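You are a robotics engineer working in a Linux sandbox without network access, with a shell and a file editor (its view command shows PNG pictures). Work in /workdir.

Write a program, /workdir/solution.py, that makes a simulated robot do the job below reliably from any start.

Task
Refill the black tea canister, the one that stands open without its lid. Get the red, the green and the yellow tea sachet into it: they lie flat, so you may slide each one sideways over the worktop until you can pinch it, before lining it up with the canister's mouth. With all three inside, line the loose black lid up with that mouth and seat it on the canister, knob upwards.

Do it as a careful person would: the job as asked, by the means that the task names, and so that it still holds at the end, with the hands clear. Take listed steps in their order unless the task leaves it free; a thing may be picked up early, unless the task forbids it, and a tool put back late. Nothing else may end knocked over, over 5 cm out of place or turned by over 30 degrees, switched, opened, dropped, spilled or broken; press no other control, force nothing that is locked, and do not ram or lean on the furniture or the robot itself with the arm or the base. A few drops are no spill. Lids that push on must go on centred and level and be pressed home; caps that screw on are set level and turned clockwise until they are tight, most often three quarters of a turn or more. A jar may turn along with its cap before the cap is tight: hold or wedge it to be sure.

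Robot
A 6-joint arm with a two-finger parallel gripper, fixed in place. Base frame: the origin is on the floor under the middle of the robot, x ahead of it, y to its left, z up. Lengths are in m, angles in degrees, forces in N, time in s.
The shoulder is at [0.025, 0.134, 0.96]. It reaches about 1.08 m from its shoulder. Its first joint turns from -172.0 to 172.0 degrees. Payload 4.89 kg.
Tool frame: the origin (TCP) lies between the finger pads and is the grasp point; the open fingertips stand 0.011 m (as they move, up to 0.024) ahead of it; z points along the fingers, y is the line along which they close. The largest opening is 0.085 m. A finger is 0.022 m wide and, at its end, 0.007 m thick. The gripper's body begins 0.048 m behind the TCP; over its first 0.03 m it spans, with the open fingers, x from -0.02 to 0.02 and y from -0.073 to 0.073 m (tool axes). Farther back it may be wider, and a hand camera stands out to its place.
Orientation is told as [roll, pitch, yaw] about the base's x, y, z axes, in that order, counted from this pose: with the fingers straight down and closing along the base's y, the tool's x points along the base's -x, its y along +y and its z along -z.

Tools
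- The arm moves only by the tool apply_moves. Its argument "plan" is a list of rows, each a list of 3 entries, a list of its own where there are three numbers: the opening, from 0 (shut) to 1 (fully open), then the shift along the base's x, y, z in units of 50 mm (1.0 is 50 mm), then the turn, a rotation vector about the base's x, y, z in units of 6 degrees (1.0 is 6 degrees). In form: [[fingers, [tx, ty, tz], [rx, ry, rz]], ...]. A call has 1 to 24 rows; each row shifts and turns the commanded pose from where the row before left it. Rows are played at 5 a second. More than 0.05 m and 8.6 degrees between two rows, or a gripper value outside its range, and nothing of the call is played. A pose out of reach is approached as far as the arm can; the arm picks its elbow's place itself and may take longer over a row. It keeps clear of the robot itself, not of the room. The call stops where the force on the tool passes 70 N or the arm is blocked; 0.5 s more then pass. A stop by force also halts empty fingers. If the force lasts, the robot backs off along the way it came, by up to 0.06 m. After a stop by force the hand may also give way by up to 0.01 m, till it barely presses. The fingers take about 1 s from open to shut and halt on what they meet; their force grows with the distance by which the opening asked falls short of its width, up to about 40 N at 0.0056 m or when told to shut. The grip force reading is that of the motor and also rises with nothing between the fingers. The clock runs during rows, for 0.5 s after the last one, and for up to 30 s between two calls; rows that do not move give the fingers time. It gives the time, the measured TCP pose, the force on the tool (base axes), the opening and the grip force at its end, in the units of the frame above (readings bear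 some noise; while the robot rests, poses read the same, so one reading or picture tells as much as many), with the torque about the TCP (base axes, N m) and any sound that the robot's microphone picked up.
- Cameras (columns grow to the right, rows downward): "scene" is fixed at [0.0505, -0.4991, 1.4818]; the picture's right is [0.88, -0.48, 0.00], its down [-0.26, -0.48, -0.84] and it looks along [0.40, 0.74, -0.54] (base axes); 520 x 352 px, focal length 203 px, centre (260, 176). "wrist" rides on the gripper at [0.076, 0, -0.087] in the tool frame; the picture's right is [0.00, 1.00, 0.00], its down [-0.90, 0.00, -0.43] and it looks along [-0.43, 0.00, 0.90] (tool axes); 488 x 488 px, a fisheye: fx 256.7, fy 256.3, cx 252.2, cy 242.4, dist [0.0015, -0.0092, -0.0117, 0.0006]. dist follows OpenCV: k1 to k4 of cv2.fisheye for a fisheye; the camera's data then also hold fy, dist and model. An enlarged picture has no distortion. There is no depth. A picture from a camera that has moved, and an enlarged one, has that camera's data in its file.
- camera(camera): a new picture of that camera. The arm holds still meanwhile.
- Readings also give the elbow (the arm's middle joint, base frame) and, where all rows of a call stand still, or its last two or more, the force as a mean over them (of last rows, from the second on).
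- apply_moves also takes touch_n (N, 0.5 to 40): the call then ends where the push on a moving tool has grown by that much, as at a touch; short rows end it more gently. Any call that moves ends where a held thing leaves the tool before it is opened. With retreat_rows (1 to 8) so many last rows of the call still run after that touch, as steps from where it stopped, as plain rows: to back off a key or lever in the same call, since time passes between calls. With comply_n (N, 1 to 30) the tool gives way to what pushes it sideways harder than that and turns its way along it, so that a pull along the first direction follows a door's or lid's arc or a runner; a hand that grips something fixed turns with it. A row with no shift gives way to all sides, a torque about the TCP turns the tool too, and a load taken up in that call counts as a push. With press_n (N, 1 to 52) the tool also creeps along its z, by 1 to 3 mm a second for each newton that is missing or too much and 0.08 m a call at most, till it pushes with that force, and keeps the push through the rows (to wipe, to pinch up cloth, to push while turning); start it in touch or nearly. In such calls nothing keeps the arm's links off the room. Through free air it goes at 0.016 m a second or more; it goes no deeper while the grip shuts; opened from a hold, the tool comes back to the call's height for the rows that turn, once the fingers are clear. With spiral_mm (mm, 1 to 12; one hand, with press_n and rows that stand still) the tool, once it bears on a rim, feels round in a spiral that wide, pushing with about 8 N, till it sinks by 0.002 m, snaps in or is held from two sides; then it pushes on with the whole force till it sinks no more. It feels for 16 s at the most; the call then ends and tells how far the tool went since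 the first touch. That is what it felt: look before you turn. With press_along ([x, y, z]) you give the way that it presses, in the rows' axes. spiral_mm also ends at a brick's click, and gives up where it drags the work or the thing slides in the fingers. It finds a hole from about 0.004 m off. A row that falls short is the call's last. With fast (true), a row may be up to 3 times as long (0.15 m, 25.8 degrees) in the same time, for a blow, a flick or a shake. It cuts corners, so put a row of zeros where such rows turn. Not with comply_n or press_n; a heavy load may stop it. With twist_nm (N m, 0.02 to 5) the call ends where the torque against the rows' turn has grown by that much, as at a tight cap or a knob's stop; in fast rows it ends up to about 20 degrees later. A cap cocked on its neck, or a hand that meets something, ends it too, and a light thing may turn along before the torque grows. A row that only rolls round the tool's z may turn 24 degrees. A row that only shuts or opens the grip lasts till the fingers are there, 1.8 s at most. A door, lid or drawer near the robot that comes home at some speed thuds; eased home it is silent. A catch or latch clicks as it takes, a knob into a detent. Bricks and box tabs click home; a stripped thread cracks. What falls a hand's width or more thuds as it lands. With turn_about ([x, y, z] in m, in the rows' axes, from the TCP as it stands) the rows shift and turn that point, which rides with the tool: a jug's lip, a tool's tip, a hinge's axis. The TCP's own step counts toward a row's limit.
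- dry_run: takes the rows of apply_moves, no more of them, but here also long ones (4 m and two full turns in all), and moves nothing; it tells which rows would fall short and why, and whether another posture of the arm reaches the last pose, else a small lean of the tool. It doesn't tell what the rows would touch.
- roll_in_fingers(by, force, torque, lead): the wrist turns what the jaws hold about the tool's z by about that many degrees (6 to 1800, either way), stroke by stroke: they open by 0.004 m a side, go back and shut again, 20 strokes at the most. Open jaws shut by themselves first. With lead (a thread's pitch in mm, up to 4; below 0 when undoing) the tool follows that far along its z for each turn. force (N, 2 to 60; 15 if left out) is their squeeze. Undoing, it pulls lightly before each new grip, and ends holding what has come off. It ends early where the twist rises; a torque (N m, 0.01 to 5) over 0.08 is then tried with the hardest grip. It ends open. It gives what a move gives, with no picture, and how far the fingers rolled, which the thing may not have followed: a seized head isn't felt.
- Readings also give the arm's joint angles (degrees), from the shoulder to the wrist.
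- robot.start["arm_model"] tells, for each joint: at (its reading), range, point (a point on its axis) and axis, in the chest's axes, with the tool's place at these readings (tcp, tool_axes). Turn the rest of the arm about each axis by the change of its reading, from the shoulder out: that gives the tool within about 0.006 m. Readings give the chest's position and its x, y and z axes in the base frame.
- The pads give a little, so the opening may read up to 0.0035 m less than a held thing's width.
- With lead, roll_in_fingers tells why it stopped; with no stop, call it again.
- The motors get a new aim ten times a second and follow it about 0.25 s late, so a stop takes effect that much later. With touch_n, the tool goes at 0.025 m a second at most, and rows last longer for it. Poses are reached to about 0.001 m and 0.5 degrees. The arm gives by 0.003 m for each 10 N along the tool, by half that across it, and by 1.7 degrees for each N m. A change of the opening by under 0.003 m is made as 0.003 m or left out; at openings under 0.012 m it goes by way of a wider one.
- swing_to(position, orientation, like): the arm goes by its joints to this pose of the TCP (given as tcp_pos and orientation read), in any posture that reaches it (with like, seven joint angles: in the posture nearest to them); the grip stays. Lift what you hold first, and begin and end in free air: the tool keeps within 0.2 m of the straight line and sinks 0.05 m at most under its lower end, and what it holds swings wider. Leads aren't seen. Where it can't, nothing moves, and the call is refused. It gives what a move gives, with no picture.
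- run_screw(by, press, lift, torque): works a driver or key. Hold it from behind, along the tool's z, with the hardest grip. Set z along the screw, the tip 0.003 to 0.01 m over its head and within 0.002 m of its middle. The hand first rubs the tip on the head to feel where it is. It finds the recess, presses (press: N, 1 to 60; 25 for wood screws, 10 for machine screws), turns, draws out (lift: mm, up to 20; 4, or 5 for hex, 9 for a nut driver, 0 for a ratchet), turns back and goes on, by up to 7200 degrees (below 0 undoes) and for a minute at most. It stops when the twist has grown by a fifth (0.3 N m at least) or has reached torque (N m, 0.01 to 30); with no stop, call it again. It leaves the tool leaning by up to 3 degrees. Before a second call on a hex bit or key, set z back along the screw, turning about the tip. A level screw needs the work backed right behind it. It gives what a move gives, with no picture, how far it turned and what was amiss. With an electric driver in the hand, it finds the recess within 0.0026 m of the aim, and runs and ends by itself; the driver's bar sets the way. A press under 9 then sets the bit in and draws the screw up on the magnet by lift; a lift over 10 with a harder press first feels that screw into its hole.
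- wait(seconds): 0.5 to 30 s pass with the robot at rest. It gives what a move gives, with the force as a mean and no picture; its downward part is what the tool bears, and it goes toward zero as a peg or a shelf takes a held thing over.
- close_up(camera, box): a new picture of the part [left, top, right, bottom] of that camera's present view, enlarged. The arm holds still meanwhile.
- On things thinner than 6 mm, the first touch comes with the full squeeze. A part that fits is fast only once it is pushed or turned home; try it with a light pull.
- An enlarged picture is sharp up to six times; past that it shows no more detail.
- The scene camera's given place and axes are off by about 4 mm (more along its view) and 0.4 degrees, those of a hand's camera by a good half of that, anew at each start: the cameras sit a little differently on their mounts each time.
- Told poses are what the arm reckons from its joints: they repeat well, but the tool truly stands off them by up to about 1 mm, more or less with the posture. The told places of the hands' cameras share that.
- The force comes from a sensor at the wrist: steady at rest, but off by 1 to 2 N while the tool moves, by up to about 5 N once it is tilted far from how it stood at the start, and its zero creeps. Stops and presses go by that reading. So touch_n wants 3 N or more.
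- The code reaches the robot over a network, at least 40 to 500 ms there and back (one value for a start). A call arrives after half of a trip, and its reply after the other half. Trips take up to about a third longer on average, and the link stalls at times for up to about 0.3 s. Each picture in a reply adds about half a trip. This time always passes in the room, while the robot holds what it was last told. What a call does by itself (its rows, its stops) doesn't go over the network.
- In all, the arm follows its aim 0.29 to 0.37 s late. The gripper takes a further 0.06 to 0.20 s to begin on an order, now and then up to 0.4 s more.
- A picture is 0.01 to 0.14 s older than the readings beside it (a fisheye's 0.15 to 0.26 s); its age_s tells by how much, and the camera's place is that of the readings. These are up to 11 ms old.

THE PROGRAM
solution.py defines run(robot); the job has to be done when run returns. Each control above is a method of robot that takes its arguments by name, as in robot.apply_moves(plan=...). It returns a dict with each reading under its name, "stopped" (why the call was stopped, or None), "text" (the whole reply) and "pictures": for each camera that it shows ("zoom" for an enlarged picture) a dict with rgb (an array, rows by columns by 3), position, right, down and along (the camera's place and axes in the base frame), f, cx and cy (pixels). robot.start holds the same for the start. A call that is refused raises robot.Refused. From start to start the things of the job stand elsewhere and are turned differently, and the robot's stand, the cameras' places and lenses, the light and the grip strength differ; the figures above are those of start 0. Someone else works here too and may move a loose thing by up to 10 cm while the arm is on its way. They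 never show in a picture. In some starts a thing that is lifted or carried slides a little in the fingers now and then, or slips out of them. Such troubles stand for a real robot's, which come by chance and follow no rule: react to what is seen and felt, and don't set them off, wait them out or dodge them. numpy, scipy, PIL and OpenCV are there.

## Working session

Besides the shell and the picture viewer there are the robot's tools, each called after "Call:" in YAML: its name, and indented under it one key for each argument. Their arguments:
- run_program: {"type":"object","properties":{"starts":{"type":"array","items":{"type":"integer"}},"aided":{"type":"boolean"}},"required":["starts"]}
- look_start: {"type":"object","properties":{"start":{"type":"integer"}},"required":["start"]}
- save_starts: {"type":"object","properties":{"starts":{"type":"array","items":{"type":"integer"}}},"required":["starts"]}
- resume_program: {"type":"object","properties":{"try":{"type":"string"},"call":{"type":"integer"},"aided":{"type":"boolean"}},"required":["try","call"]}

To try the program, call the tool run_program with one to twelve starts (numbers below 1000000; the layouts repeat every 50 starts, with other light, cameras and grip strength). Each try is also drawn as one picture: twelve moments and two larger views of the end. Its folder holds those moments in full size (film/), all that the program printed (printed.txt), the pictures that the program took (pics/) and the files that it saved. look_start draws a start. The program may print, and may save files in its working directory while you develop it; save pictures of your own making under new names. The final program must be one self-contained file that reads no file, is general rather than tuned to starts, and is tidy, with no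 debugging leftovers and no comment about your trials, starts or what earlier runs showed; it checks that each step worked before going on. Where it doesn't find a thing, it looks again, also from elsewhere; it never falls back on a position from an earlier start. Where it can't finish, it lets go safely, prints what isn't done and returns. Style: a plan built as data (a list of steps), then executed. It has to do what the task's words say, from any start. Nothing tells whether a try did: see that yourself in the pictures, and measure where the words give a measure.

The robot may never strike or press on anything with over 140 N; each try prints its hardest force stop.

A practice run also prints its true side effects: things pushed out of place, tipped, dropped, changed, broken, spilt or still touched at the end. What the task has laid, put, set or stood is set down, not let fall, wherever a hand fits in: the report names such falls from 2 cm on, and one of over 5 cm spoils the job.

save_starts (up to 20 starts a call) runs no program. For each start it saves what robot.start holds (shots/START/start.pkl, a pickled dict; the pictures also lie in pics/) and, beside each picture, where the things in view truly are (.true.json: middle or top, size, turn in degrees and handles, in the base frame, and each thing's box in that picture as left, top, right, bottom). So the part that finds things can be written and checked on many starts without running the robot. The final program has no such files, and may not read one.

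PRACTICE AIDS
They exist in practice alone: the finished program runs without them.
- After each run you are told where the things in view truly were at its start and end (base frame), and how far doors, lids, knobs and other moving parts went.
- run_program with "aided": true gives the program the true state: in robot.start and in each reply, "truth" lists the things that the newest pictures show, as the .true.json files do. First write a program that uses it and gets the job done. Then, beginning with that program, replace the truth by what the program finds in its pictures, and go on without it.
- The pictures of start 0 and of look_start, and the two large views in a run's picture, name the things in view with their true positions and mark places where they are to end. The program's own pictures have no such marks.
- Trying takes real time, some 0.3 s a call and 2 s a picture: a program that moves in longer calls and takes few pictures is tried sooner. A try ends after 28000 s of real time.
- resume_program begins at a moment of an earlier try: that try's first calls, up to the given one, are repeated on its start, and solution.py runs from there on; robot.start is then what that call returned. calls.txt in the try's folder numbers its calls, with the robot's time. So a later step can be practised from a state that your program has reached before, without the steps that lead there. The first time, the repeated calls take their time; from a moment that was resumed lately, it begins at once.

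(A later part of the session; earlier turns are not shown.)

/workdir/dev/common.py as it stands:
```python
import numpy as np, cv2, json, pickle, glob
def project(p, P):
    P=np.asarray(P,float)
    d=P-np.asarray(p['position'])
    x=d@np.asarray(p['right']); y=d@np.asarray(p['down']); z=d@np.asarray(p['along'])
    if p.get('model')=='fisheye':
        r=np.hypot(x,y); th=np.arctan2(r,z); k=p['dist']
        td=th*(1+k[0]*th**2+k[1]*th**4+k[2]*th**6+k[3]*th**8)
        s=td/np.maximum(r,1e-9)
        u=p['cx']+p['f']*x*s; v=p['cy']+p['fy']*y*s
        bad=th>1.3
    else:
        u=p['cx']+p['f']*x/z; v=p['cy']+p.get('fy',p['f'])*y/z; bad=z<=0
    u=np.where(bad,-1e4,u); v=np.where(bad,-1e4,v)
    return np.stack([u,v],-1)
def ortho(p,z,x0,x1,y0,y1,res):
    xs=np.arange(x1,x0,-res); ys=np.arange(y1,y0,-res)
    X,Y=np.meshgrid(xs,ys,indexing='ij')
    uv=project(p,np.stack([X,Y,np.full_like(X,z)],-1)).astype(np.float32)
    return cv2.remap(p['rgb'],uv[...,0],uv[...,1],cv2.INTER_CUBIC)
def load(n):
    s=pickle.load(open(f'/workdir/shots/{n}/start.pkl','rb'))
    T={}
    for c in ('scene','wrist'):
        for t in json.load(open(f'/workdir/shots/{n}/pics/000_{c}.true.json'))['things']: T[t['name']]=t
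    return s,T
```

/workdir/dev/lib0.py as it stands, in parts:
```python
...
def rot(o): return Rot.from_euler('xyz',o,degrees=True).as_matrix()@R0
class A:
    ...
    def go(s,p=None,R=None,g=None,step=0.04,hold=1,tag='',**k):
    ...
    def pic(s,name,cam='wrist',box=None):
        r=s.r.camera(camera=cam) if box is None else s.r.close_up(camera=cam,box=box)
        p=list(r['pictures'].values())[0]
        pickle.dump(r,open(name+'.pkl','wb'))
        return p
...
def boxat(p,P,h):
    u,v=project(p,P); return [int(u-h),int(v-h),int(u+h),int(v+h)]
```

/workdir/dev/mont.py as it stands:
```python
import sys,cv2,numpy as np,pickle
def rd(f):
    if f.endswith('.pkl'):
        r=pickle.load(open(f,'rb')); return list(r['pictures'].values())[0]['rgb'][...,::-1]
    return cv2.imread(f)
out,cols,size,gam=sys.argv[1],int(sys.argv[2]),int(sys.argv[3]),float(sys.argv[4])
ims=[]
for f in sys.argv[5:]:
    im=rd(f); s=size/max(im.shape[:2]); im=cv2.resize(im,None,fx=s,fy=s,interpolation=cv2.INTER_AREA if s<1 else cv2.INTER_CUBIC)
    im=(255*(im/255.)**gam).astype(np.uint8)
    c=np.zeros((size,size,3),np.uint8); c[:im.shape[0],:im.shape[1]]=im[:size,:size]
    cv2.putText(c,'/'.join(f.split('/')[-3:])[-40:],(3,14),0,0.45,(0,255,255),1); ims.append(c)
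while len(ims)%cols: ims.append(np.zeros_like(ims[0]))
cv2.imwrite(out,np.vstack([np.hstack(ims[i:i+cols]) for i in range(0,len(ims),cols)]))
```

View /workdir/dev/a.png

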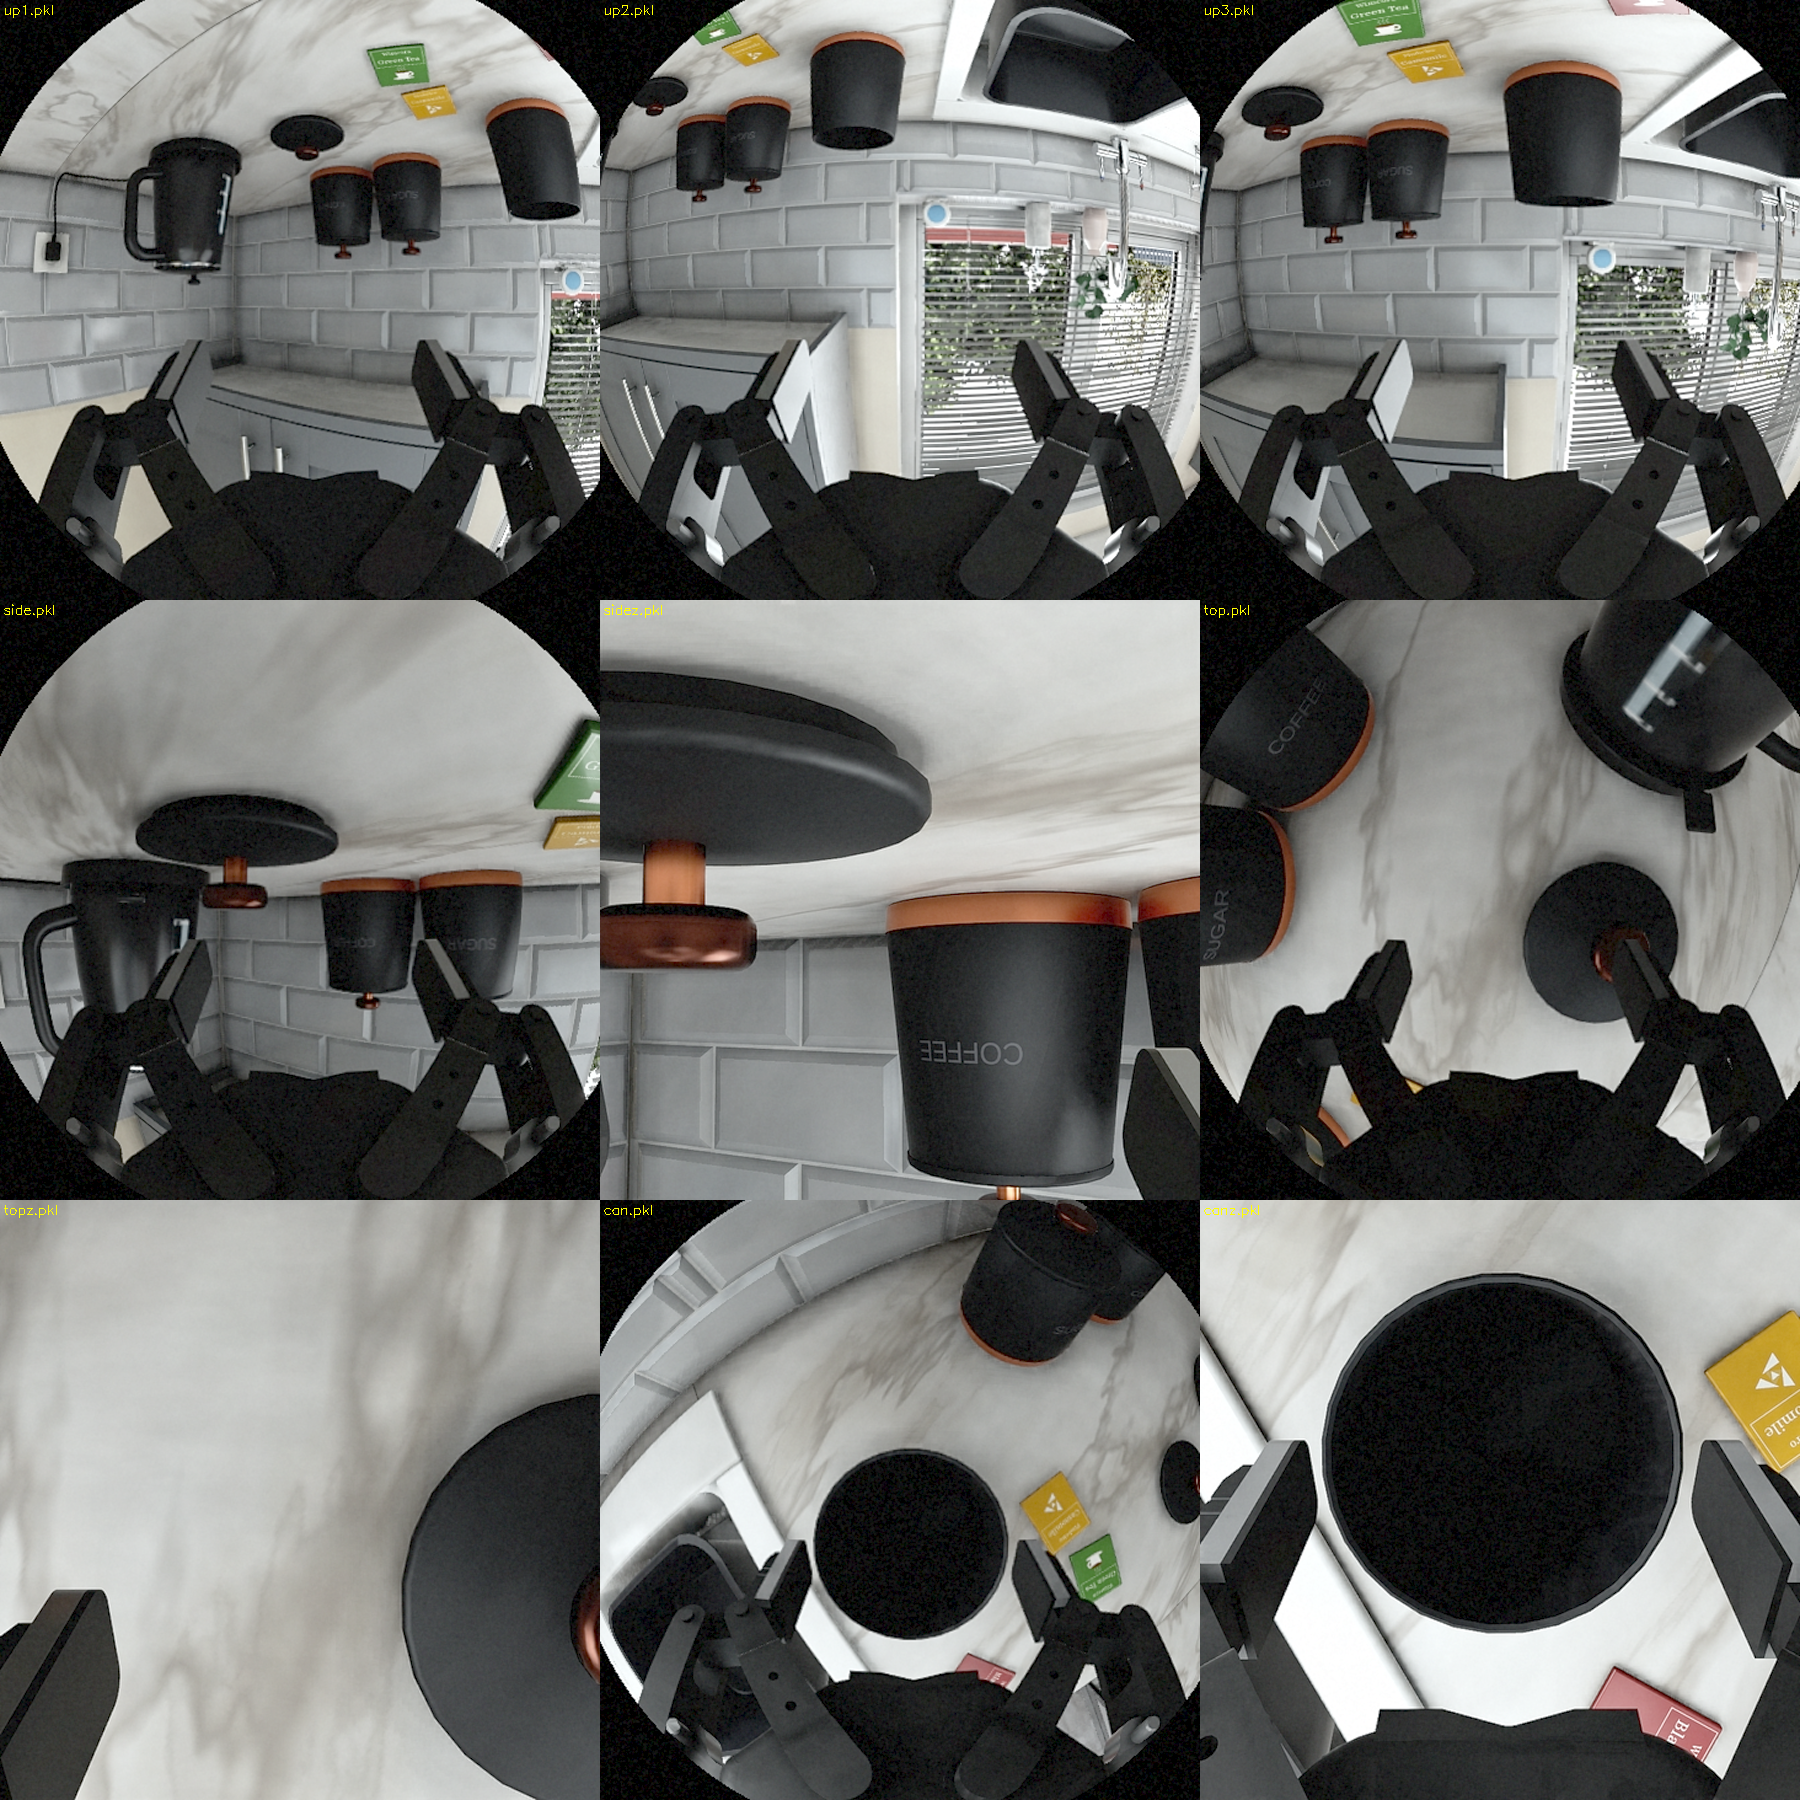

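```bash
cd /workdir/dev; cat >> common.py <<'E'
def rays(p,uv):
    uv=np.asarray(uv,float)
    a=(uv[...,0]-p['cx'])/p['f']; b=(uv[...,1]-p['cy'])/p.get('fy',p['f'])
    if p.get('model')=='fisheye':
        td=np.hypot(a,b); th=td.copy(); k=p['dist']
        for _ in range(12): th=td/(1+k[0]*th**2+k[1]*th**4+k[2]*th**6+k[3]*th**8)
        s=np.sin(th)/np.maximum(td,1e-9); a,b,c=a*s,b*s,np.cos(th)
    else: c=np.ones_like(a)
    d=a[...,None]*p['right']+b[...,None]*p['down']+c[...,None]*p['along']
    return d/np.linalg.norm(d,axis=-1,keepdims=True)
def onplane(p,uv,z):
    d=rays(p,uv); return p['position']+d*((z-p['position'][2])/d[...,2])[...,None]
def pk(f): return list(pickle.load(open(f,'rb'))['pictures'].values())[0]
def tri(obs):
    A=np.zeros((3,3)); b=np.zeros(3)
    for p,uv in obs:
        d=rays(p,uv); M=np.eye(3)-np.outer(d,d); A+=M; b+=M@p['position']
    return np.linalg.solve(A,b)
E
python3 -c "
from common import *
D='/workdir/runs/007_start5/'
p=pk(D+'canz.pkl'); print(p['rgb'].shape,p['position'],p['along'])
k=p['rgb'].shape[0]/600
for uv in ([123,245],[131,245],[473,245],[482,245],[303,73],[303,81],[303,423],[303,432]):
    P=onplane(p,np.array(uv)*k,1.055); print(P, np.linalg.norm(P[:2]-[0.683,0.52]))
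p=pk(D+'sidez.pkl'); c=np.array([0.828,0.163]); o=p['position']; f=c-o[:2]; f/=np.linalg.norm(f); s=np.array([-f[1],f[0]])
print(o)
S,Z=np.meshgrid(np.arange(-0.07,0.07,0.0001),np.arange(0.965,0.895,-0.0001))
P=np.stack([c[0]+S*s[0],c[1]+S*s[1],Z],-1); uv=project(p,P).astype(np.float32)
im=(255*(cv2.remap(p['rgb'],uv[...,0],uv[...,1],cv2.INTER_CUBIC)/255.)**0.5).astype(np.uint8)
for i in range(0,1400,100): cv2.line(im,(i,0),(i,700),(0,255,0),1); cv2.putText(im,str(i//10-70),(i,12),0,0.5,(255,255,0))
for i in range(50,700,100): cv2.line(im,(0,i),(1400,i),(0,255,0),1); cv2.putText(im,str(965-i//10),(0,i),0,0.5,(255,255,0))
cv2.imwrite('a.png',im[:,500:,::-1])
u1,u2,u3=[pk(D+f'up{i}.pkl') for i in (1,2,3)]
k=488/600
for name,a,b in (('cab back corner',[247,312],[306,363]),('cab front corner',[211,355],[303,450])):
    P=tri([(u2,np.array(a)*k),(u3,np.array(b)*k)]); print(name,P,(P[0]+P[1])/2**.5,(P[0]-P[1])/2**.5)
"

```

```text
(488, 488, 3) [0.7161 0.5291 1.2294] [-0.008  -0.0046 -0.9999]
[0.67565442 0.57508513 1.055     ] 0.055572740885061034
[0.6762841  0.57268155 1.055     ] 0.05310789627637027
[0.70324335 0.46977414 1.055     ] 0.05415191727161589
[0.70395387 0.46706198 1.055     ] 0.05693416118217233
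[0.74151156 0.53452752 1.055     ] 0.06028806863446363
[0.7391142  0.53389834 1.055     ] 0.05780975165280909
[0.63604975 0.50684948 1.055     ] 0.048757177282487255
[0.6333222  0.50613365 1.055     ] 0.051576736076677704
[0.6517 0.1606 0.9622]
cab back corner [0.94746549 0.68171846 1.3653061 ] 1.1520070199085541 0.187911531043549
cab front corner [0.72422369 0.46432087 1.36188994] 0.8404279189654702 0.18377904910826562
```

View /workdir/dev/a.png

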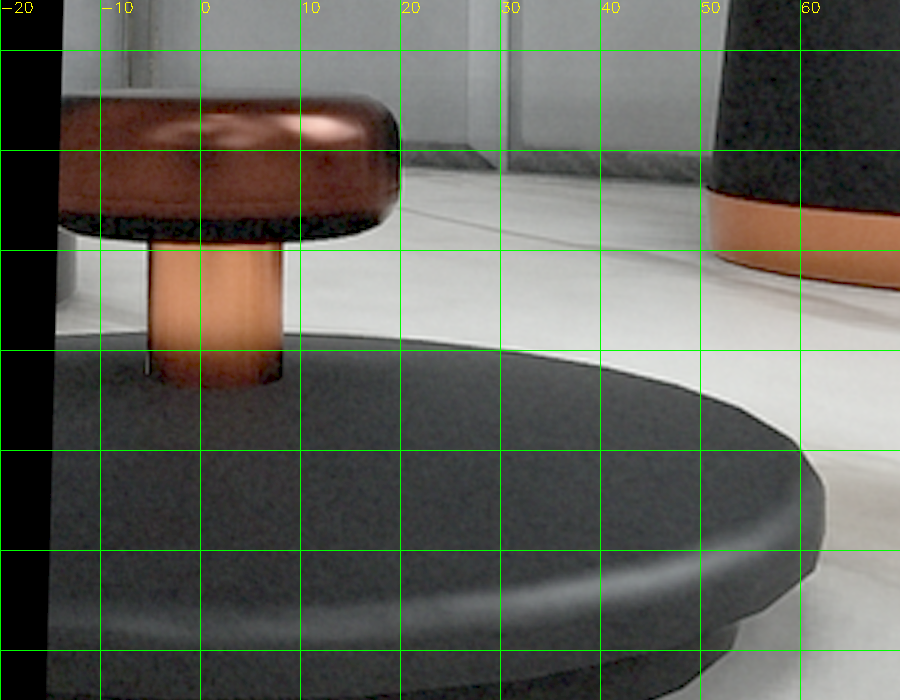

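```bash
cd /workdir; cat dev/lib0.py - > solution.py <<'E'
def tr(a,name):
    r=a.r.camera(camera='wrist')
    for t in r['truth']:
        if t['name']==name: print('   TRUE',name,t['centre'],t['yaw'],t['tilt']); return t
def run(robot):
    a=A(robot); T={t['name']:t for t in robot.start['truth']}
    sc=robot.start['pictures']['scene']
    can=np.array(T['tea canister']['centre'])
    c=np.array(T['camomile sachet']['centre'])
    R=rot([0,-30,50]); z=R[:,2]; x=R[:,0]
    a.go([c[0],c[1],1.1],R,g=0.074/0.085)
    tip=lambda e: e*z+0.011*x
    base=np.array([c[0],c[1],0.91])
    a.go(base-tip(0.0147)+[0,0,0.012]); tr(a,'camomile sachet')
    a.go(a.p-[0,0,0.02],touch_n=4,step=0.004,tag='touch')
    a.go(a.p+[0,0,0.0045],tag='up')
    a.go(g=0.059/0.085,hold=3,tag='close')
    a.pic('pinch','scene',boxat(sc,a.p+[0,0,0.03],30))
    a.go(a.p+[0,0,0.17],tag='lift'); tr(a,'camomile sachet')
    a.pic('liftw')
    a.go(R=rot([0,-10,50])); tr(a,'camomile sachet')
    a.go(R=R); 
    a.go(np.array([can[0],can[1],1.08])-tip(0.018));tr(a,'camomile sachet')
    a.go(a.p-[0,0,0.07],touch_n=4,step=0.005,tag='in');tr(a,'camomile sachet')
    a.pic('in','scene',boxat(sc,a.p+[0,0,0.03],40))
    a.go(a.p+[0,0,0.01],tag='up')
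    a.go(g=0.068/0.085,hold=3,tag='open')
    a.go(a.p+[0,0,0.07])
    # slide
    c=np.array(T['green tea sachet']['centre'])
    a.go([c[0],c[1],1.1],rot([0,0,30]),g=0)
    a.go([c[0],c[1],0.95]); tr(a,'green tea sachet')
    a.go([c[0],c[1],0.92],touch_n=3,step=0.004,tag='touch')
    a.go(a.p+[-0.05,0.03,0],press_n=4,step=0.008,tag='slide'); print(a.last['text'])
    a.p=np.array(a.last['tcp_pos'])
    a.go(a.p+[0,0,0.15]); tr(a,'green tea sachet')
    a.go(R=rot([0,0,-130]),g=0.06/0.085)
    R=rot([0,30,-140]); a.go([0.80,0.2,1.05],R); t=tr(a,'tea canister lid'); l=np.array(t['centre'])
    k=np.array([l[0],l[1],0.9515])-R[:,2]*0.007
    a.go(k+[0,0,0.05]); t=tr(a,'tea canister lid'); l=np.array(t['centre'])
    k=np.array([l[0],l[1],0.9515])-R[:,2]*0.007
    a.go(k+[0,0,0.05]); a.pic('hover')
    a.go(k,step=0.01,touch_n=5)
    a.go(g=0,hold=4,tag='grip'); a.pic('grip')
    a.pic('grips','scene',boxat(sc,a.p+[0,0,0.03],30))
    a.go(k+[0,0,0.17],step=0.02); tr(a,'tea canister lid'); a.pic('lifted')
    R=rot([0,30,-122])
    k=np.array([can[0],can[1],0.9515+0.137])-R[:,2]*0.007
    a.go(k+[0,0,0.03],R,step=0.02); tr(a,'tea canister lid'); a.pic('overcan')
    a.go(k+[0,0,0.012]); tr(a,'tea canister lid')
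    a.go(k-[0,0,0.006],step=0.002,touch_n=5,tag='seat'); tr(a,'tea canister lid'); print(k,a.last['text'])
    a.go(a.p-[0,0,0.01],step=0.002,touch_n=20,tag='seat'); tr(a,'tea canister lid'); print(a.last['text'])
    a.pic('seats','scene',boxat(sc,a.p-[0,0,0.02],30))
    a.go(g=0.7,hold=3)
    a.go(a.p-R[:,2]*0.06); a.pic('end')
E
```

```text
(no output)
```

Call:
run_program:
  starts: [5]
  aided: true

```text
start 5: the program ran to its end; ended at 73 s after 55 calls; force stops 0; side effects: none; picture: runs/008_start5/film.png
truly, at the start (base frame, m): black tea sachet middle [0.517, 0.392, 0.912], turned 165.0 degrees; tea canister middle [0.683, 0.52, 0.982], turned 44.0 degrees; green tea sachet middle [0.682, 0.29, 0.912], turned 128.0 degrees; camomile sachet middle [0.734, 0.366, 0.912], turned 140.0 degrees; tea canister lid middle [0.881, 0.233, 0.934], turned 46.0 degrees
truly, at the end (base frame, m): black tea sachet middle [0.517, 0.392, 0.912], turned 165.0 degrees; tea canister middle [0.683, 0.52, 0.982], turned 44.0 degrees; green tea sachet middle [0.656, 0.307, 0.912], turned 128.0 degrees; tea canister lid middle [0.682, 0.521, 1.071], turned 64.0 degrees; sugar canister lid middle [0.955, 0.46, 1.071], turned -45.0 degrees; sugar canister middle [0.955, 0.46, 0.982], turned -45.0 degrees; air freshener middle [0.817, 0.852, 1.134], turned -45.0 degrees; coffee canister lid middle [1.068, 0.361, 1.071], turned -45.0 degrees
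truly, parts that move: kettle switch turns from 0 (shut) to 14 (open) degrees: 0 at the start, 0 to 0 on the way, 0 at the end; kettle lid turns from 0 (shut) to 82 (open) degrees: -0 at the start, -0 to -0 on the way, -0 at the end
6] M [-0.19, 0.01, -0.07] op 0.0377 37.3 None [1.6, 35.7, 0.0, 55.5, 115.1, 71.9, 145.5] []
   TRUE tea canister lid [0.881, 0.234, 1.104] 46.0 0
 62.0 [0.6803, 0.5178, 1.123] [0.0, 29.6, -121.7] F [-0.3, 0.6, 1.4] M [-0.21, 0.04, -0.04] op 0.0377 37.1 None [25.6, 28.5, 0.0, 67.8, 121.8, 74.6, 150.9] []
   TRUE tea canister lid [0.682, 0.521, 1.1] 64.0 0
 63.5 [0.6805, 0.5174, 1.1055] [0.0, 29.6, -121.8] F [-0.3, 0.7, 1.6] M [-0.25, 0.06, -0.02] op 0.0377 36.4 None [25.6, 28.8, 0.0, 69.9, 124.3, 74.6, 150.9] []
   TRUE tea canister lid [0.682, 0.52, 1.082] 64.0 0
seat 66.2 [0.6806, 0.5176, 1.0942] [-0.3, 29.8, -121.9] F [0.0, 0.8, 3.4] M [-0.17, 0.09, -0.06] op 0.0377 37.0 stopped in row 10: the force on the tool changed by as much as was asked; the commanded pose now lies on the row's line, as far along as the tool got [25.5, 29.1, 0.0, 71.2, 125.9, 74.3, 151.0] []
   TRUE tea canister lid [0.682, 0.521, 1.071] 64.0 0
[0.68114528 0.51703183 1.09456218] clock: 66.2
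tcp_pos: [0.6806, 0.5176, 1.0942]
orientation: [-0.3, 29.8, -121.9]
force: [0.0, 0.8, 3.4]
moment: [-0.17, 0.09, -0.06]
opening: 0.0377
grip_force: 37.0
joint angles: [25.5, 29.1, 0.0, 71.2, 125.9, 74.3, 151.0]
elbow: [0.243, 0.095, 1.3309]
joints allow a turn about the tool's z of: [20.0, -320.0]
chest position: [0.0, -0.0, 0.9602]
chest axes: [[1.0, 0.0, 0.0], [0.0, 1.0, 0.0], [0.0, 0.0, 1.0]]
stopped in row 10: the force on the tool changed by as much as was asked; the commanded pose now lies on the row's line, as far along as the tool got
seat 68.6 [0.6805, 0.5175, 1.0941] [-0.2, 30.3, -121.9] F [0.7, 1.7, 19.3] M [-0.16, 0.24, -0.06] op 0.0377 37.2 None [25.5, 29.0, 0.0, 71.7, 126.8, 74.0, 151.0] []
   TRUE tea canister lid [0.682, 0.521, 1.071] 64.0 0
clock: 68.6
tcp_pos: [0.6805, 0.5175, 1.0941]
orientation: [-0.2, 30.3, -121.9]
force: [0.7, 1.7, 19.3]
moment: [-0.16, 0.24, -0.06]
opening: 0.0377
grip_force: 37.2
joint angles: [25.5, 29.0, 0.0, 71.7, 126.8, 74.0, 151.0]
elbow: [0.2428, 0.0948, 1.332]
joints allow a turn about the tool's z of: [20.0, -320.0]
chest position: [-0.0003, -0.0002, 0.9602]
chest axes: [[1.0, 0.0, 0.0003], [0.0, 1.0, 0.0003], [-0.0003, -0.0003, 1.0]]
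 71.7 [0.6805, 0.5176, 1.0941] [-0.3, 30.3, -121.9] F [-0.4, 0.7, 2.6] M [-0.24, 0.06, -0.04] op 0.0601 0.1 None [25.4, 28.9, 0.0, 71.8, 126.8, 74.0, 151.0] []
 73.1 [0.6644, 0.492, 1.136] [-0.3, 29.8, -121.9] F [-0.6, 0.9, 2.0] M [-0.23, 0.02, -0.05] op 0.0601 0.0 None [24.1, 24.1, 0.0, 72.5, 121.9, 73.6, 149.7] []
```

```bash
cd /workdir/runs/008_start5; grep -v -E "^(chest|elbow|joint|clock|orient|opening|grip_f|moment|tcp|force)" printed.txt | sed -E 's/stopped in row.*got/STOP/' | cut -c1-170; python3 ../../dev/mont.py ../../dev/a.png 4 440 0.55 pinch.pkl liftw.pkl in.pkl hover.pkl grip.pkl grips.pkl lifted.pkl overcan.pkl seats.pkl end.pkl
```

```text
 3.8 [0.7338, 0.3659, 1.1001] [-0.2, -29.8, 50.0] F [-0.7, 0.6, 2.1] M [-0.21, 0.01, -0.06] op 0.0744 0.1 None [13.0, 23.3, 0.0, 78.8, 126.8, 72.8, -33.2] []
 5.6 [0.7352, 0.367, 0.9412] [-0.2, -29.9, 50.0] F [-0.1, 1.1, 2.1] M [-0.26, 0.1, -0.04] op 0.0744 0.0 None [13.0, 31.7, 0.0, 91.2, 147.7, 72.7, -33.1] []
   TRUE camomile sachet [0.734, 0.366, 0.912] 140.0 0
touch 7.7 [0.7355, 0.3672, 0.9282] [-0.1, -29.9, 49.9] F [-0.1, 1.0, 3.1] M [-0.21, 0.13, -0.04] op 0.0744 0.1 STOP [12.9, 32.7, 0.0, 91.7, 149.1, 72.6, -33.1] []
up 8.9 [0.7356, 0.367, 0.9321] [-0.2, -29.9, 50.0] F [-0.2, 0.4, 1.6] M [-0.14, 0.05, -0.02] op 0.0744 0.0 None [13.0, 32.4, 0.0, 91.5, 148.7, 72.7, -33.1] []
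close 11.1 [0.7356, 0.3669, 0.9323] [-0.2, -30.0, 50.0] F [-0.2, 0.4, 1.5] M [-0.14, 0.04, -0.03] op 0.0619 17.9 None [13.0, 32.4, 0.0, 91.6, 148.7, 72.6, -33.1] []
lift 13.2 [0.7357, 0.3668, 1.1025] [-0.2, -29.9, 50.0] F [-0.5, 0.7, 1.9] M [-0.19, 0.03, -0.05] op 0.0619 18.1 None [13.0, 23.5, 0.0, 78.2, 126.5, 72.6, -33.1] []
   TRUE camomile sachet [0.735, 0.366, 1.083] 140.0 0
 15.1 [0.7357, 0.3665, 1.1023] [0.1, -10.2, 49.9] F [-0.2, -0.1, 0.4] M [0.01, -0.03, -0.01] op 0.0619 18.1 None [16.6, 32.1, 0.0, 57.0, 97.6, 84.3, -32.8] []
   TRUE camomile sachet [0.731, 0.361, 1.084] 140.0 20
 16.8 [0.7356, 0.3666, 1.1024] [-0.3, -30.1, 50.0] F [-0.4, 1.1, 2.0] M [-0.25, 0.06, -0.06] op 0.0619 17.5 None [12.9, 23.4, 0.0, 78.4, 126.8, 72.6, -33.1] []
 18.8 [0.6838, 0.5203, 1.1011] [-0.3, -30.1, 50.0] F [-0.2, 0.4, 1.7] M [-0.15, 0.05, -0.03] op 0.0619 17.6 None [27.0, 28.9, 0.0, 71.1, 128.2, 79.0, -20.1] []
   TRUE camomile sachet [0.683, 0.519, 1.081] 140.0 0
in 22.7 [0.6835, 0.5204, 1.0388] [-0.1, -30.0, 49.9] F [-0.2, 0.7, 2.8] M [-0.18, 0.08, -0.04] op 0.0619 17.5 STOP [27.0, 31.1, 0.0, 77.2, 136.4, 78.9, -20.1] []
   TRUE camomile sachet [0.683, 0.52, 1.019] 140.0 0
up 24.2 [0.6835, 0.5207, 1.0487] [-0.3, -30.1, 50.0] F [-0.2, 0.6, 1.5] M [-0.16, 0.05, -0.05] op 0.0619 18.5 None [27.0, 30.7, 0.0, 76.3, 135.1, 79.0, -20.1] []
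open 26.0 [0.6835, 0.5207, 1.0487] [-0.3, -30.1, 50.0] F [-0.3, 0.6, 1.5] M [-0.16, 0.05, -0.06] op 0.0681 0.1 None [27.0, 30.7, 0.0, 76.3, 135.1, 79.0, -20.1] []
 27.4 [0.6837, 0.5206, 1.1185] [-0.2, -30.1, 50.0] F [-0.3, 0.9, 1.6] M [-0.2, 0.03, -0.06] op 0.0681 0.1 None [27.0, 28.6, 0.0, 69.1, 125.8, 79.0, -20.1] []
 29.6 [0.6828, 0.2902, 1.1005] [0.0, 0.1, 30.0] F [-0.3, 0.1, 0.0] M [-0.01, -0.04, 0.0] op 0.0 29.7 None [13.7, 25.4, 0.0, 64.8, 90.2, 90.0, -16.3] []
 31.4 [0.6826, 0.2902, 0.9502] [0.0, 0.1, 30.0] F [-0.2, 0.0, 0.4] M [0.0, -0.02, 0.01] op 0.0 30.2 None [13.8, 29.2, 0.0, 81.5, 110.6, 90.1, -16.3] []
   TRUE green tea sachet [0.682, 0.29, 0.912] 128.0 0
touch 33.2 [0.6823, 0.2901, 0.9386] [0.0, 0.1, 30.0] F [-0.1, 0.1, 0.7] M [0.02, -0.07, 0.0] op 0.0 26.7 STOP [13.8, 29.7, 0.0, 82.5, 112.2, 90.0, -16.3] []
slide 35.8 [0.6321, 0.3203, 0.9387] [-0.2, 0.0, 30.0] F [1.0, -1.6, 3.0] M [0.02, 0.07, 0.0] op 0.0 26.6 None [17.5, 25.8, 0.0, 88.7, 114.5, 90.2, -12.5] []
 37.6 [0.6316, 0.3207, 1.0878] [-0.1, 0.0, 30.0] F [0.1, -0.1, -0.6] M [0.02, 0.01, -0.01] op 0.0 30.1 None [17.5, 20.7, 0.0, 73.3, 94.1, 90.1, -12.5] []
   TRUE green tea sachet [0.656, 0.307, 0.912] 128.0 0
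 43.0 [0.6316, 0.3205, 1.0877] [-0.3, -0.1, -129.9] F [-0.3, 0.2, -0.3] M [-0.02, -0.03, -0.02] op 0.0601 0.1 None [17.4, 20.8, 0.0, 73.1, 93.7, 89.8, 147.3] []
 45.1 [0.7999, 0.2003, 1.0493] [-0.4, 29.6, -140.1] F [-0.8, 1.0, 1.7] M [-0.21, 0.0, -0.08] op 0.0601 0.0 None [-1.0, 25.4, 0.0, 82.9, 131.4, 70.8, 143.0] []
   TRUE tea canister lid [0.881, 0.233, 0.934] 46.0 0
 46.9 [0.8782, 0.2318, 1.0068] [-0.4, 29.6, -140.1] F [-1.1, 0.3, 1.9] M [-0.15, -0.03, -0.06] op 0.0601 0.0 None [1.6, 38.6, 0.0, 68.5, 130.9, 71.9, 145.4] []
   TRUE tea canister lid [0.881, 0.233, 0.934] 46.0 0
 48.3 [0.8782, 0.2316, 1.0069] [-0.3, 29.7, -140.1] F [-1.1, 0.3, 2.0] M [-0.14, -0.02, -0.06] op 0.0601 0.1 None [1.5, 38.6, 0.0, 68.6, 131.0, 71.8, 145.4] []
 51.4 [0.8783, 0.2315, 0.9569] [-0.3, 29.7, -140.1] F [-0.8, 1.0, 1.9] M [-0.23, 0.0, -0.09] op 0.0601 0.0 None [1.5, 41.0, 0.0, 72.1, 137.0, 71.8, 145.4] []
grip 53.8 [0.8783, 0.2314, 0.9571] [-0.3, 29.7, -140.1] F [-1.0, 1.3, 2.4] M [-0.25, 0.04, -0.09] op 0.0377 36.7 None [1.5, 41.0, 0.0, 72.1, 137.0, 71.8, 145.4] []
 56.9 [0.8785, 0.2317, 1.1269] [-0.3, 29.7, -140.1] F [-0.6, 1.0, 0.6] M [-0.19, 0.01, -0.07] op 0.0377 37.3 None [1.6, 35.7, 0.0, 55.5, 115.1, 71.9, 145.5] []
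   TRUE tea canister lid [0.881, 0.234, 1.104] 46.0 0
 62.0 [0.6803, 0.5178, 1.123] [0.0, 29.6, -121.7] F [-0.3, 0.6, 1.4] M [-0.21, 0.04, -0.04] op 0.0377 37.1 None [25.6, 28.5, 0.0, 67.8, 121.8, 74.6, 150.9] []
   TRUE tea canister lid [0.682, 0.521, 1.1] 64.0 0
 63.5 [0.6805, 0.5174, 1.1055] [0.0, 29.6, -121.8] F [-0.3, 0.7, 1.6] M [-0.25, 0.06, -0.02] op 0.0377 36.4 None [25.6, 28.8, 0.0, 69.9, 124.3, 74.6, 150.9] []
   TRUE tea canister lid [0.682, 0.52, 1.082] 64.0 0
seat 66.2 [0.6806, 0.5176, 1.0942] [-0.3, 29.8, -121.9] F [0.0, 0.8, 3.4] M [-0.17, 0.09, -0.06] op 0.0377 37.0 STOP [25.5, 29.1, 0.0, 71.2, 125.9, 74.3, 151.0] []
   TRUE tea canister lid [0.682, 0.521, 1.071] 64.0 0
[0.68114528 0.51703183 1.09456218] clock: 66.2
STOP
seat 68.6 [0.6805, 0.5175, 1.0941] [-0.2, 30.3, -121.9] F [0.7, 1.7, 19.3] M [-0.16, 0.24, -0.06] op 0.0377 37.2 None [25.5, 29.0, 0.0, 71.7, 126.8, 74.0, 151.0] []
   TRUE tea canister lid [0.682, 0.521, 1.071] 64.0 0
 71.7 [0.6805, 0.5176, 1.0941] [-0.3, 30.3, -121.9] F [-0.4, 0.7, 2.6] M [-0.24, 0.06, -0.04] op 0.0601 0.1 None [25.4, 28.9, 0.0, 71.8, 126.8, 74.0, 151.0] []
 73.1 [0.6644, 0.492, 1.136] [-0.3, 29.8, -121.9] F [-0.6, 0.9, 2.0] M [-0.23, 0.02, -0.05] op 0.0601 0.0 None [24.1, 24.1, 0.0, 72.5, 121.9, 73.6, 149.7] []
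```

View /workdir/dev/a.png

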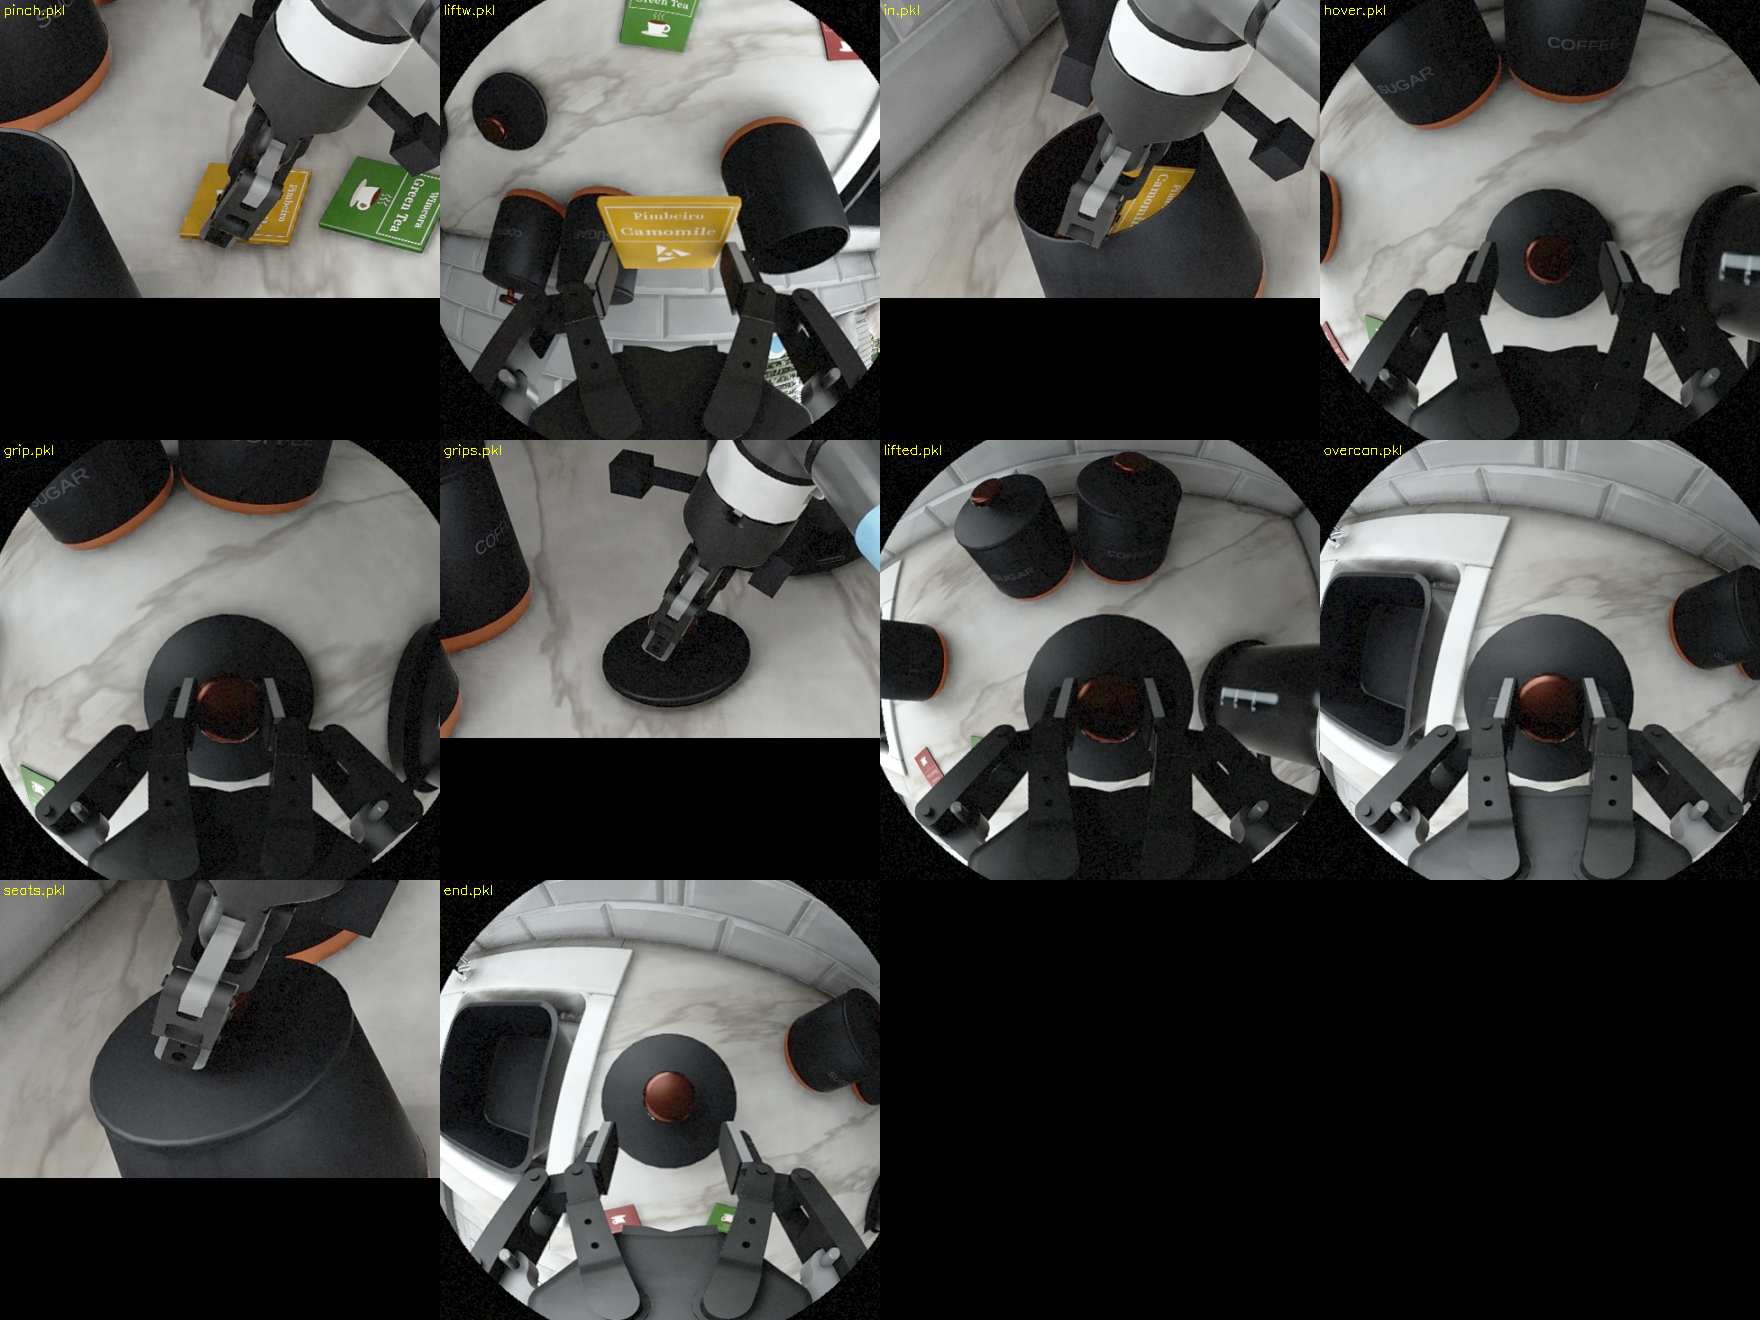

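```bash
cd /workdir/dev; cat > handfit.py <<'E'
from common import *
from lib0 import rot
import itertools
from scipy.spatial.transform import Rotation as Rot
def box(c,h,ang=0):
    M=Rot.from_euler('y',ang,degrees=True).as_matrix()
    return np.array([np.array(c)+M@(np.array(s)*h) for s in itertools.product((-1,1),repeat=3)])
B=[box([0.083,0,-0.102],[0.015,0.015,0.014],-25.6),box([-0.048,0,-0.098],[0.012,0.02,0.026]),box([0,0,-0.12],[0.0375,0.0375,0.02]),box([0,0,-0.242],[0.04,0.04,0.06])]
ims=[]
for f in ('005_start5/hand2','005_start5/hand3','008_start5/grips','008_start5/pinch','008_start5/in','006_start5/in'):
    r=pickle.load(open(f'../runs/{f}.pkl','rb')); p=r['pictures']['zoom']; R=rot(r['orientation']); t=np.array(r['tcp_pos'])
    im=np.ascontiguousarray((255*(p['rgb']/255.)**0.45).astype(np.uint8))
    for b in B:
        uv=project(p,t+b@R.T).astype(int)
        for i in range(8):
            for k in (1,2,4):
                cv2.line(im,tuple(map(int,uv[i])),tuple(map(int,uv[i^k])),(0,255,0),1)
    cv2.circle(im,tuple(map(int,project(p,t))),3,(255,0,0),-1)
    ims.append(cv2.resize(im,(520,352)))
cv2.imwrite('a.png',np.vstack([np.hstack(ims[:3]),np.hstack(ims[3:])])[...,::-1])
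E
python3 handfit.py
cat > corner.py <<'E'
from common import *
def corner(p,z=0.875):
    g=np.log(cv2.GaussianBlur(p['rgb'].min(2).astype(np.float32),(0,0),0.8)+8)
    best=(-1,)
    a=np.arange(-0.3,1.0,0.004); N,T=np.meshgrid(a,a-0.2,indexing='ij')
    for th in np.radians(np.arange(30,60.1,0.5)):
        n=np.array([np.cos(th),np.sin(th)]); t=np.array([n[1],-n[0]])
        uv=project(p,np.stack([N*n[0]+T*t[0],N*n[1]+T*t[1],np.full_like(N,z)],-1)).astype(np.float32)
        I=cv2.remap(g,uv[...,0],uv[...,1],cv2.INTER_LINEAR)
        Gn=np.clip(np.roll(I,-1,0)-np.roll(I,1,0),-.8,.8); Gt=np.clip(np.roll(I,-1,1)-np.roll(I,1,1),-.8,.8)
        L=100
        S=cv2.blur(Gn,(L,1),anchor=(L-1,0))+cv2.blur(Gt,(1,L),anchor=(0,L-1)); S[:L]=0;S[:,:L]=0;S[-2:]=0;S[:,-2:]=0
        i,j=np.unravel_index(S.argmax(),S.shape)
        if S[i,j]>best[0]: best=(S[i,j],np.degrees(th),N[i,j],T[i,j])
    return best
for k in range(35):
    s,T=load(k); b=corner(s['pictures']['wrist']); th=np.radians(b[1]); n=np.array([np.cos(th),np.sin(th)]); t=np.array([n[1],-n[0]])
    print(k,np.round(b,3),' '.join(f"{nm[:3]+nm[-3:]}({v['centre'][:2]@n-b[2]:.2f},{v['centre'][:2]@t-b[3]:.2f})" for nm,v in sorted(T.items())))
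E
python3 corner.py
```

```text
0 [ 1.558 45.     0.58   0.332] blahet(0.13,-0.18) camhet(0.18,-0.00) grehet(0.05,-0.05) teater(0.33,-0.17) tealid(0.26,0.16)
1 [ 1.437 44.5    0.628  0.272] blahet(0.06,-0.30) camhet(0.23,0.01) grehet(0.04,-0.16) teater(0.22,-0.14) tealid(0.22,0.15)
2 [ 1.257 45.5    0.628  0.336] blahet(0.11,-0.29) camhet(0.27,-0.01) grehet(0.11,-0.15) teater(0.33,-0.22) tealid(0.11,0.02)
3 [ 1.465 44.5    0.576  0.28 ] blahet(0.08,-0.10) camhet(0.24,-0.01) grehet(0.16,-0.27) teater(0.21,-0.14) tealid(0.17,0.15)
4 [ 1.494 45.     0.528  0.28 ] blahet(0.13,-0.22) camhet(0.25,-0.02) grehet(0.08,-0.03) teater(0.33,-0.18) tealid(0.14,0.16)
5 [ 1.392 44.5    0.528  0.328] blahet(0.12,-0.25) camhet(0.25,-0.07) grehet(0.16,-0.06) teater(0.32,-0.22) tealid(0.26,0.12)
6 [ 1.575 45.     0.58   0.38 ] blahet(0.05,-0.22) camhet(0.18,-0.16) grehet(0.11,-0.00) teater(0.33,-0.18) tealid(0.22,0.15)
7 [ 1.555 45.     0.58   0.328] blahet(0.04,-0.29) camhet(0.24,-0.07) grehet(0.05,0.01) teater(0.23,-0.24) tealid(0.16,0.16)
8 [ 1.55  45.5    0.576  0.336] blahet(0.13,-0.23) camhet(0.16,0.05) grehet(0.05,-0.04) teater(0.28,-0.23) tealid(0.06,0.09)
9 [ 1.435 45.5    0.52   0.336] blahet(0.16,-0.29) camhet(0.29,0.01) grehet(0.09,-0.07) teater(0.30,-0.14) tealid(0.13,0.08)
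10 [ 1.447 44.5    0.536  0.276] blahet(0.13,-0.29) camhet(0.32,-0.12) grehet(0.07,-0.02) teater(0.20,-0.12) tealid(0.21,0.09)
11 [ 1.561 45.     0.58   0.28 ] blahet(0.23,-0.25) camhet(0.16,0.02) grehet(0.05,-0.15) teater(0.20,-0.12) tealid(0.26,0.13)
12 [ 1.572 44.5    0.528  0.272] blahet(0.11,-0.15) camhet(0.16,-0.02) grehet(0.11,-0.29) teater(0.37,-0.17) tealid(0.07,0.13)
13 [ 1.489 45.5    0.624  0.332] blahet(0.25,-0.23) camhet(0.16,0.05) grehet(0.05,-0.25) teater(0.16,-0.09) tealid(0.29,0.09)
14 [ 1.479 45.5    0.632  0.288] blahet(0.09,-0.20) camhet(0.16,0.03) grehet(0.17,-0.10) teater(0.22,-0.24) tealid(0.14,0.16)
15 [ 1.577 45.     0.58   0.328] blahet(0.04,-0.20) camhet(0.15,-0.02) grehet(0.05,-0.08) teater(0.23,-0.18) tealid(0.29,0.14)
16 [ 1.329 46.     0.62   0.34 ] blahet(0.14,-0.27) camhet(0.16,0.01) grehet(0.05,-0.05) teater(0.26,-0.12) tealid(0.23,0.16)
17 [ 1.38  45.5    0.628  0.284] blahet(0.10,-0.25) camhet(0.29,-0.03) grehet(0.08,0.00) teater(0.31,-0.21) tealid(0.13,-0.11)
18 [ 1.264 44.5    0.576  0.32 ] blahet(0.21,-0.30) camhet(0.31,-0.00) grehet(0.08,-0.10) teater(0.08,-0.26) tealid(0.08,0.10)
19 [ 1.462 45.     0.628  0.284] blahet(0.06,-0.31) camhet(0.07,-0.19) grehet(0.04,-0.02) teater(0.27,-0.27) tealid(0.27,-0.02)
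20 [ 1.526 45.     0.58   0.332] blahet(0.15,-0.03) camhet(0.33,-0.03) grehet(0.17,-0.15) teater(0.32,-0.17) tealid(0.18,0.12)
21 [ 1.288 44.5    0.576  0.316] blahet(0.06,-0.22) camhet(0.09,0.01) grehet(0.17,-0.15) teater(0.33,-0.16) tealid(0.25,0.06)
22 [ 1.22  45.     0.532  0.328] blahet(0.06,-0.18) camhet(0.04,-0.00) grehet(0.06,-0.30) teater(0.25,-0.22) tealid(0.08,0.14)
23 [ 1.528 45.     0.572  0.272] blahet(0.06,-0.07) camhet(0.32,-0.01) grehet(0.08,-0.16) teater(0.31,-0.19) tealid(0.19,0.14)
24 [ 1.284 45.5    0.528  0.32 ] blahet(0.16,-0.16) camhet(0.19,-0.02) grehet(0.04,-0.03) teater(0.31,-0.23) tealid(0.08,0.16)
25 [ 1.137 45.     0.624  0.316] blahet(0.05,-0.17) camhet(0.27,-0.00) grehet(0.13,-0.05) teater(0.22,-0.24) tealid(0.08,0.14)
26 [ 1.408 45.5    0.576  0.384] blahet(0.08,-0.16) camhet(0.23,-0.04) grehet(0.07,-0.04) teater(0.34,-0.17) tealid(0.28,0.09)
27 [ 1.5   44.5    0.58   0.324] blahet(0.06,-0.16) camhet(0.19,-0.17) grehet(0.31,-0.29) teater(0.35,-0.17) tealid(0.22,0.13)
28 [ 1.243 44.     0.58   0.308] blahet(0.17,-0.25) camhet(0.25,-0.03) grehet(0.09,-0.09) teater(0.33,-0.19) tealid(0.22,0.12)
29 [ 1.539 45.     0.628  0.372] blahet(0.30,-0.12) camhet(0.08,0.01) grehet(0.14,-0.09) teater(0.31,-0.26) tealid(0.09,0.16)
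30 [ 1.521 44.5    0.58   0.376] blahet(0.16,-0.26) camhet(0.14,-0.05) grehet(0.04,-0.16) teater(0.31,-0.26) tealid(0.20,0.11)
31 [ 1.433 45.     0.632  0.28 ] blahet(0.04,-0.16) camhet(0.15,-0.03) grehet(0.21,-0.20) teater(0.35,-0.17) tealid(0.10,0.17)
32 [ 1.496 45.     0.576  0.376] blahet(0.04,-0.30) camhet(0.33,0.01) grehet(0.07,-0.08) teater(0.18,-0.26) tealid(0.23,0.14)
33 [ 1.186 45.     0.628  0.332] blahet(0.07,-0.20) camhet(0.30,-0.03) grehet(0.05,-0.09) teater(0.31,-0.23) tealid(0.12,0.07)
34 [ 1.292 44.5    0.632  0.324] blahet(0.04,-0.25) camhet(0.20,-0.04) grehet(0.06,-0.16) teater(0.18,-0.26) tealid(0.07,0.06)Traceback (most recent call last):
  File "/workdir/dev/handfit.py", line 11, in <module>
    r=pickle.load(open(f'../runs/{f}.pkl','rb')); p=r['pictures']['zoom']; R=rot(r['orientation']); t=np.array(r['tcp_pos'])
                                                                                 ~^^^^^^^^^^^^^^^
KeyError: 'orientation'
```

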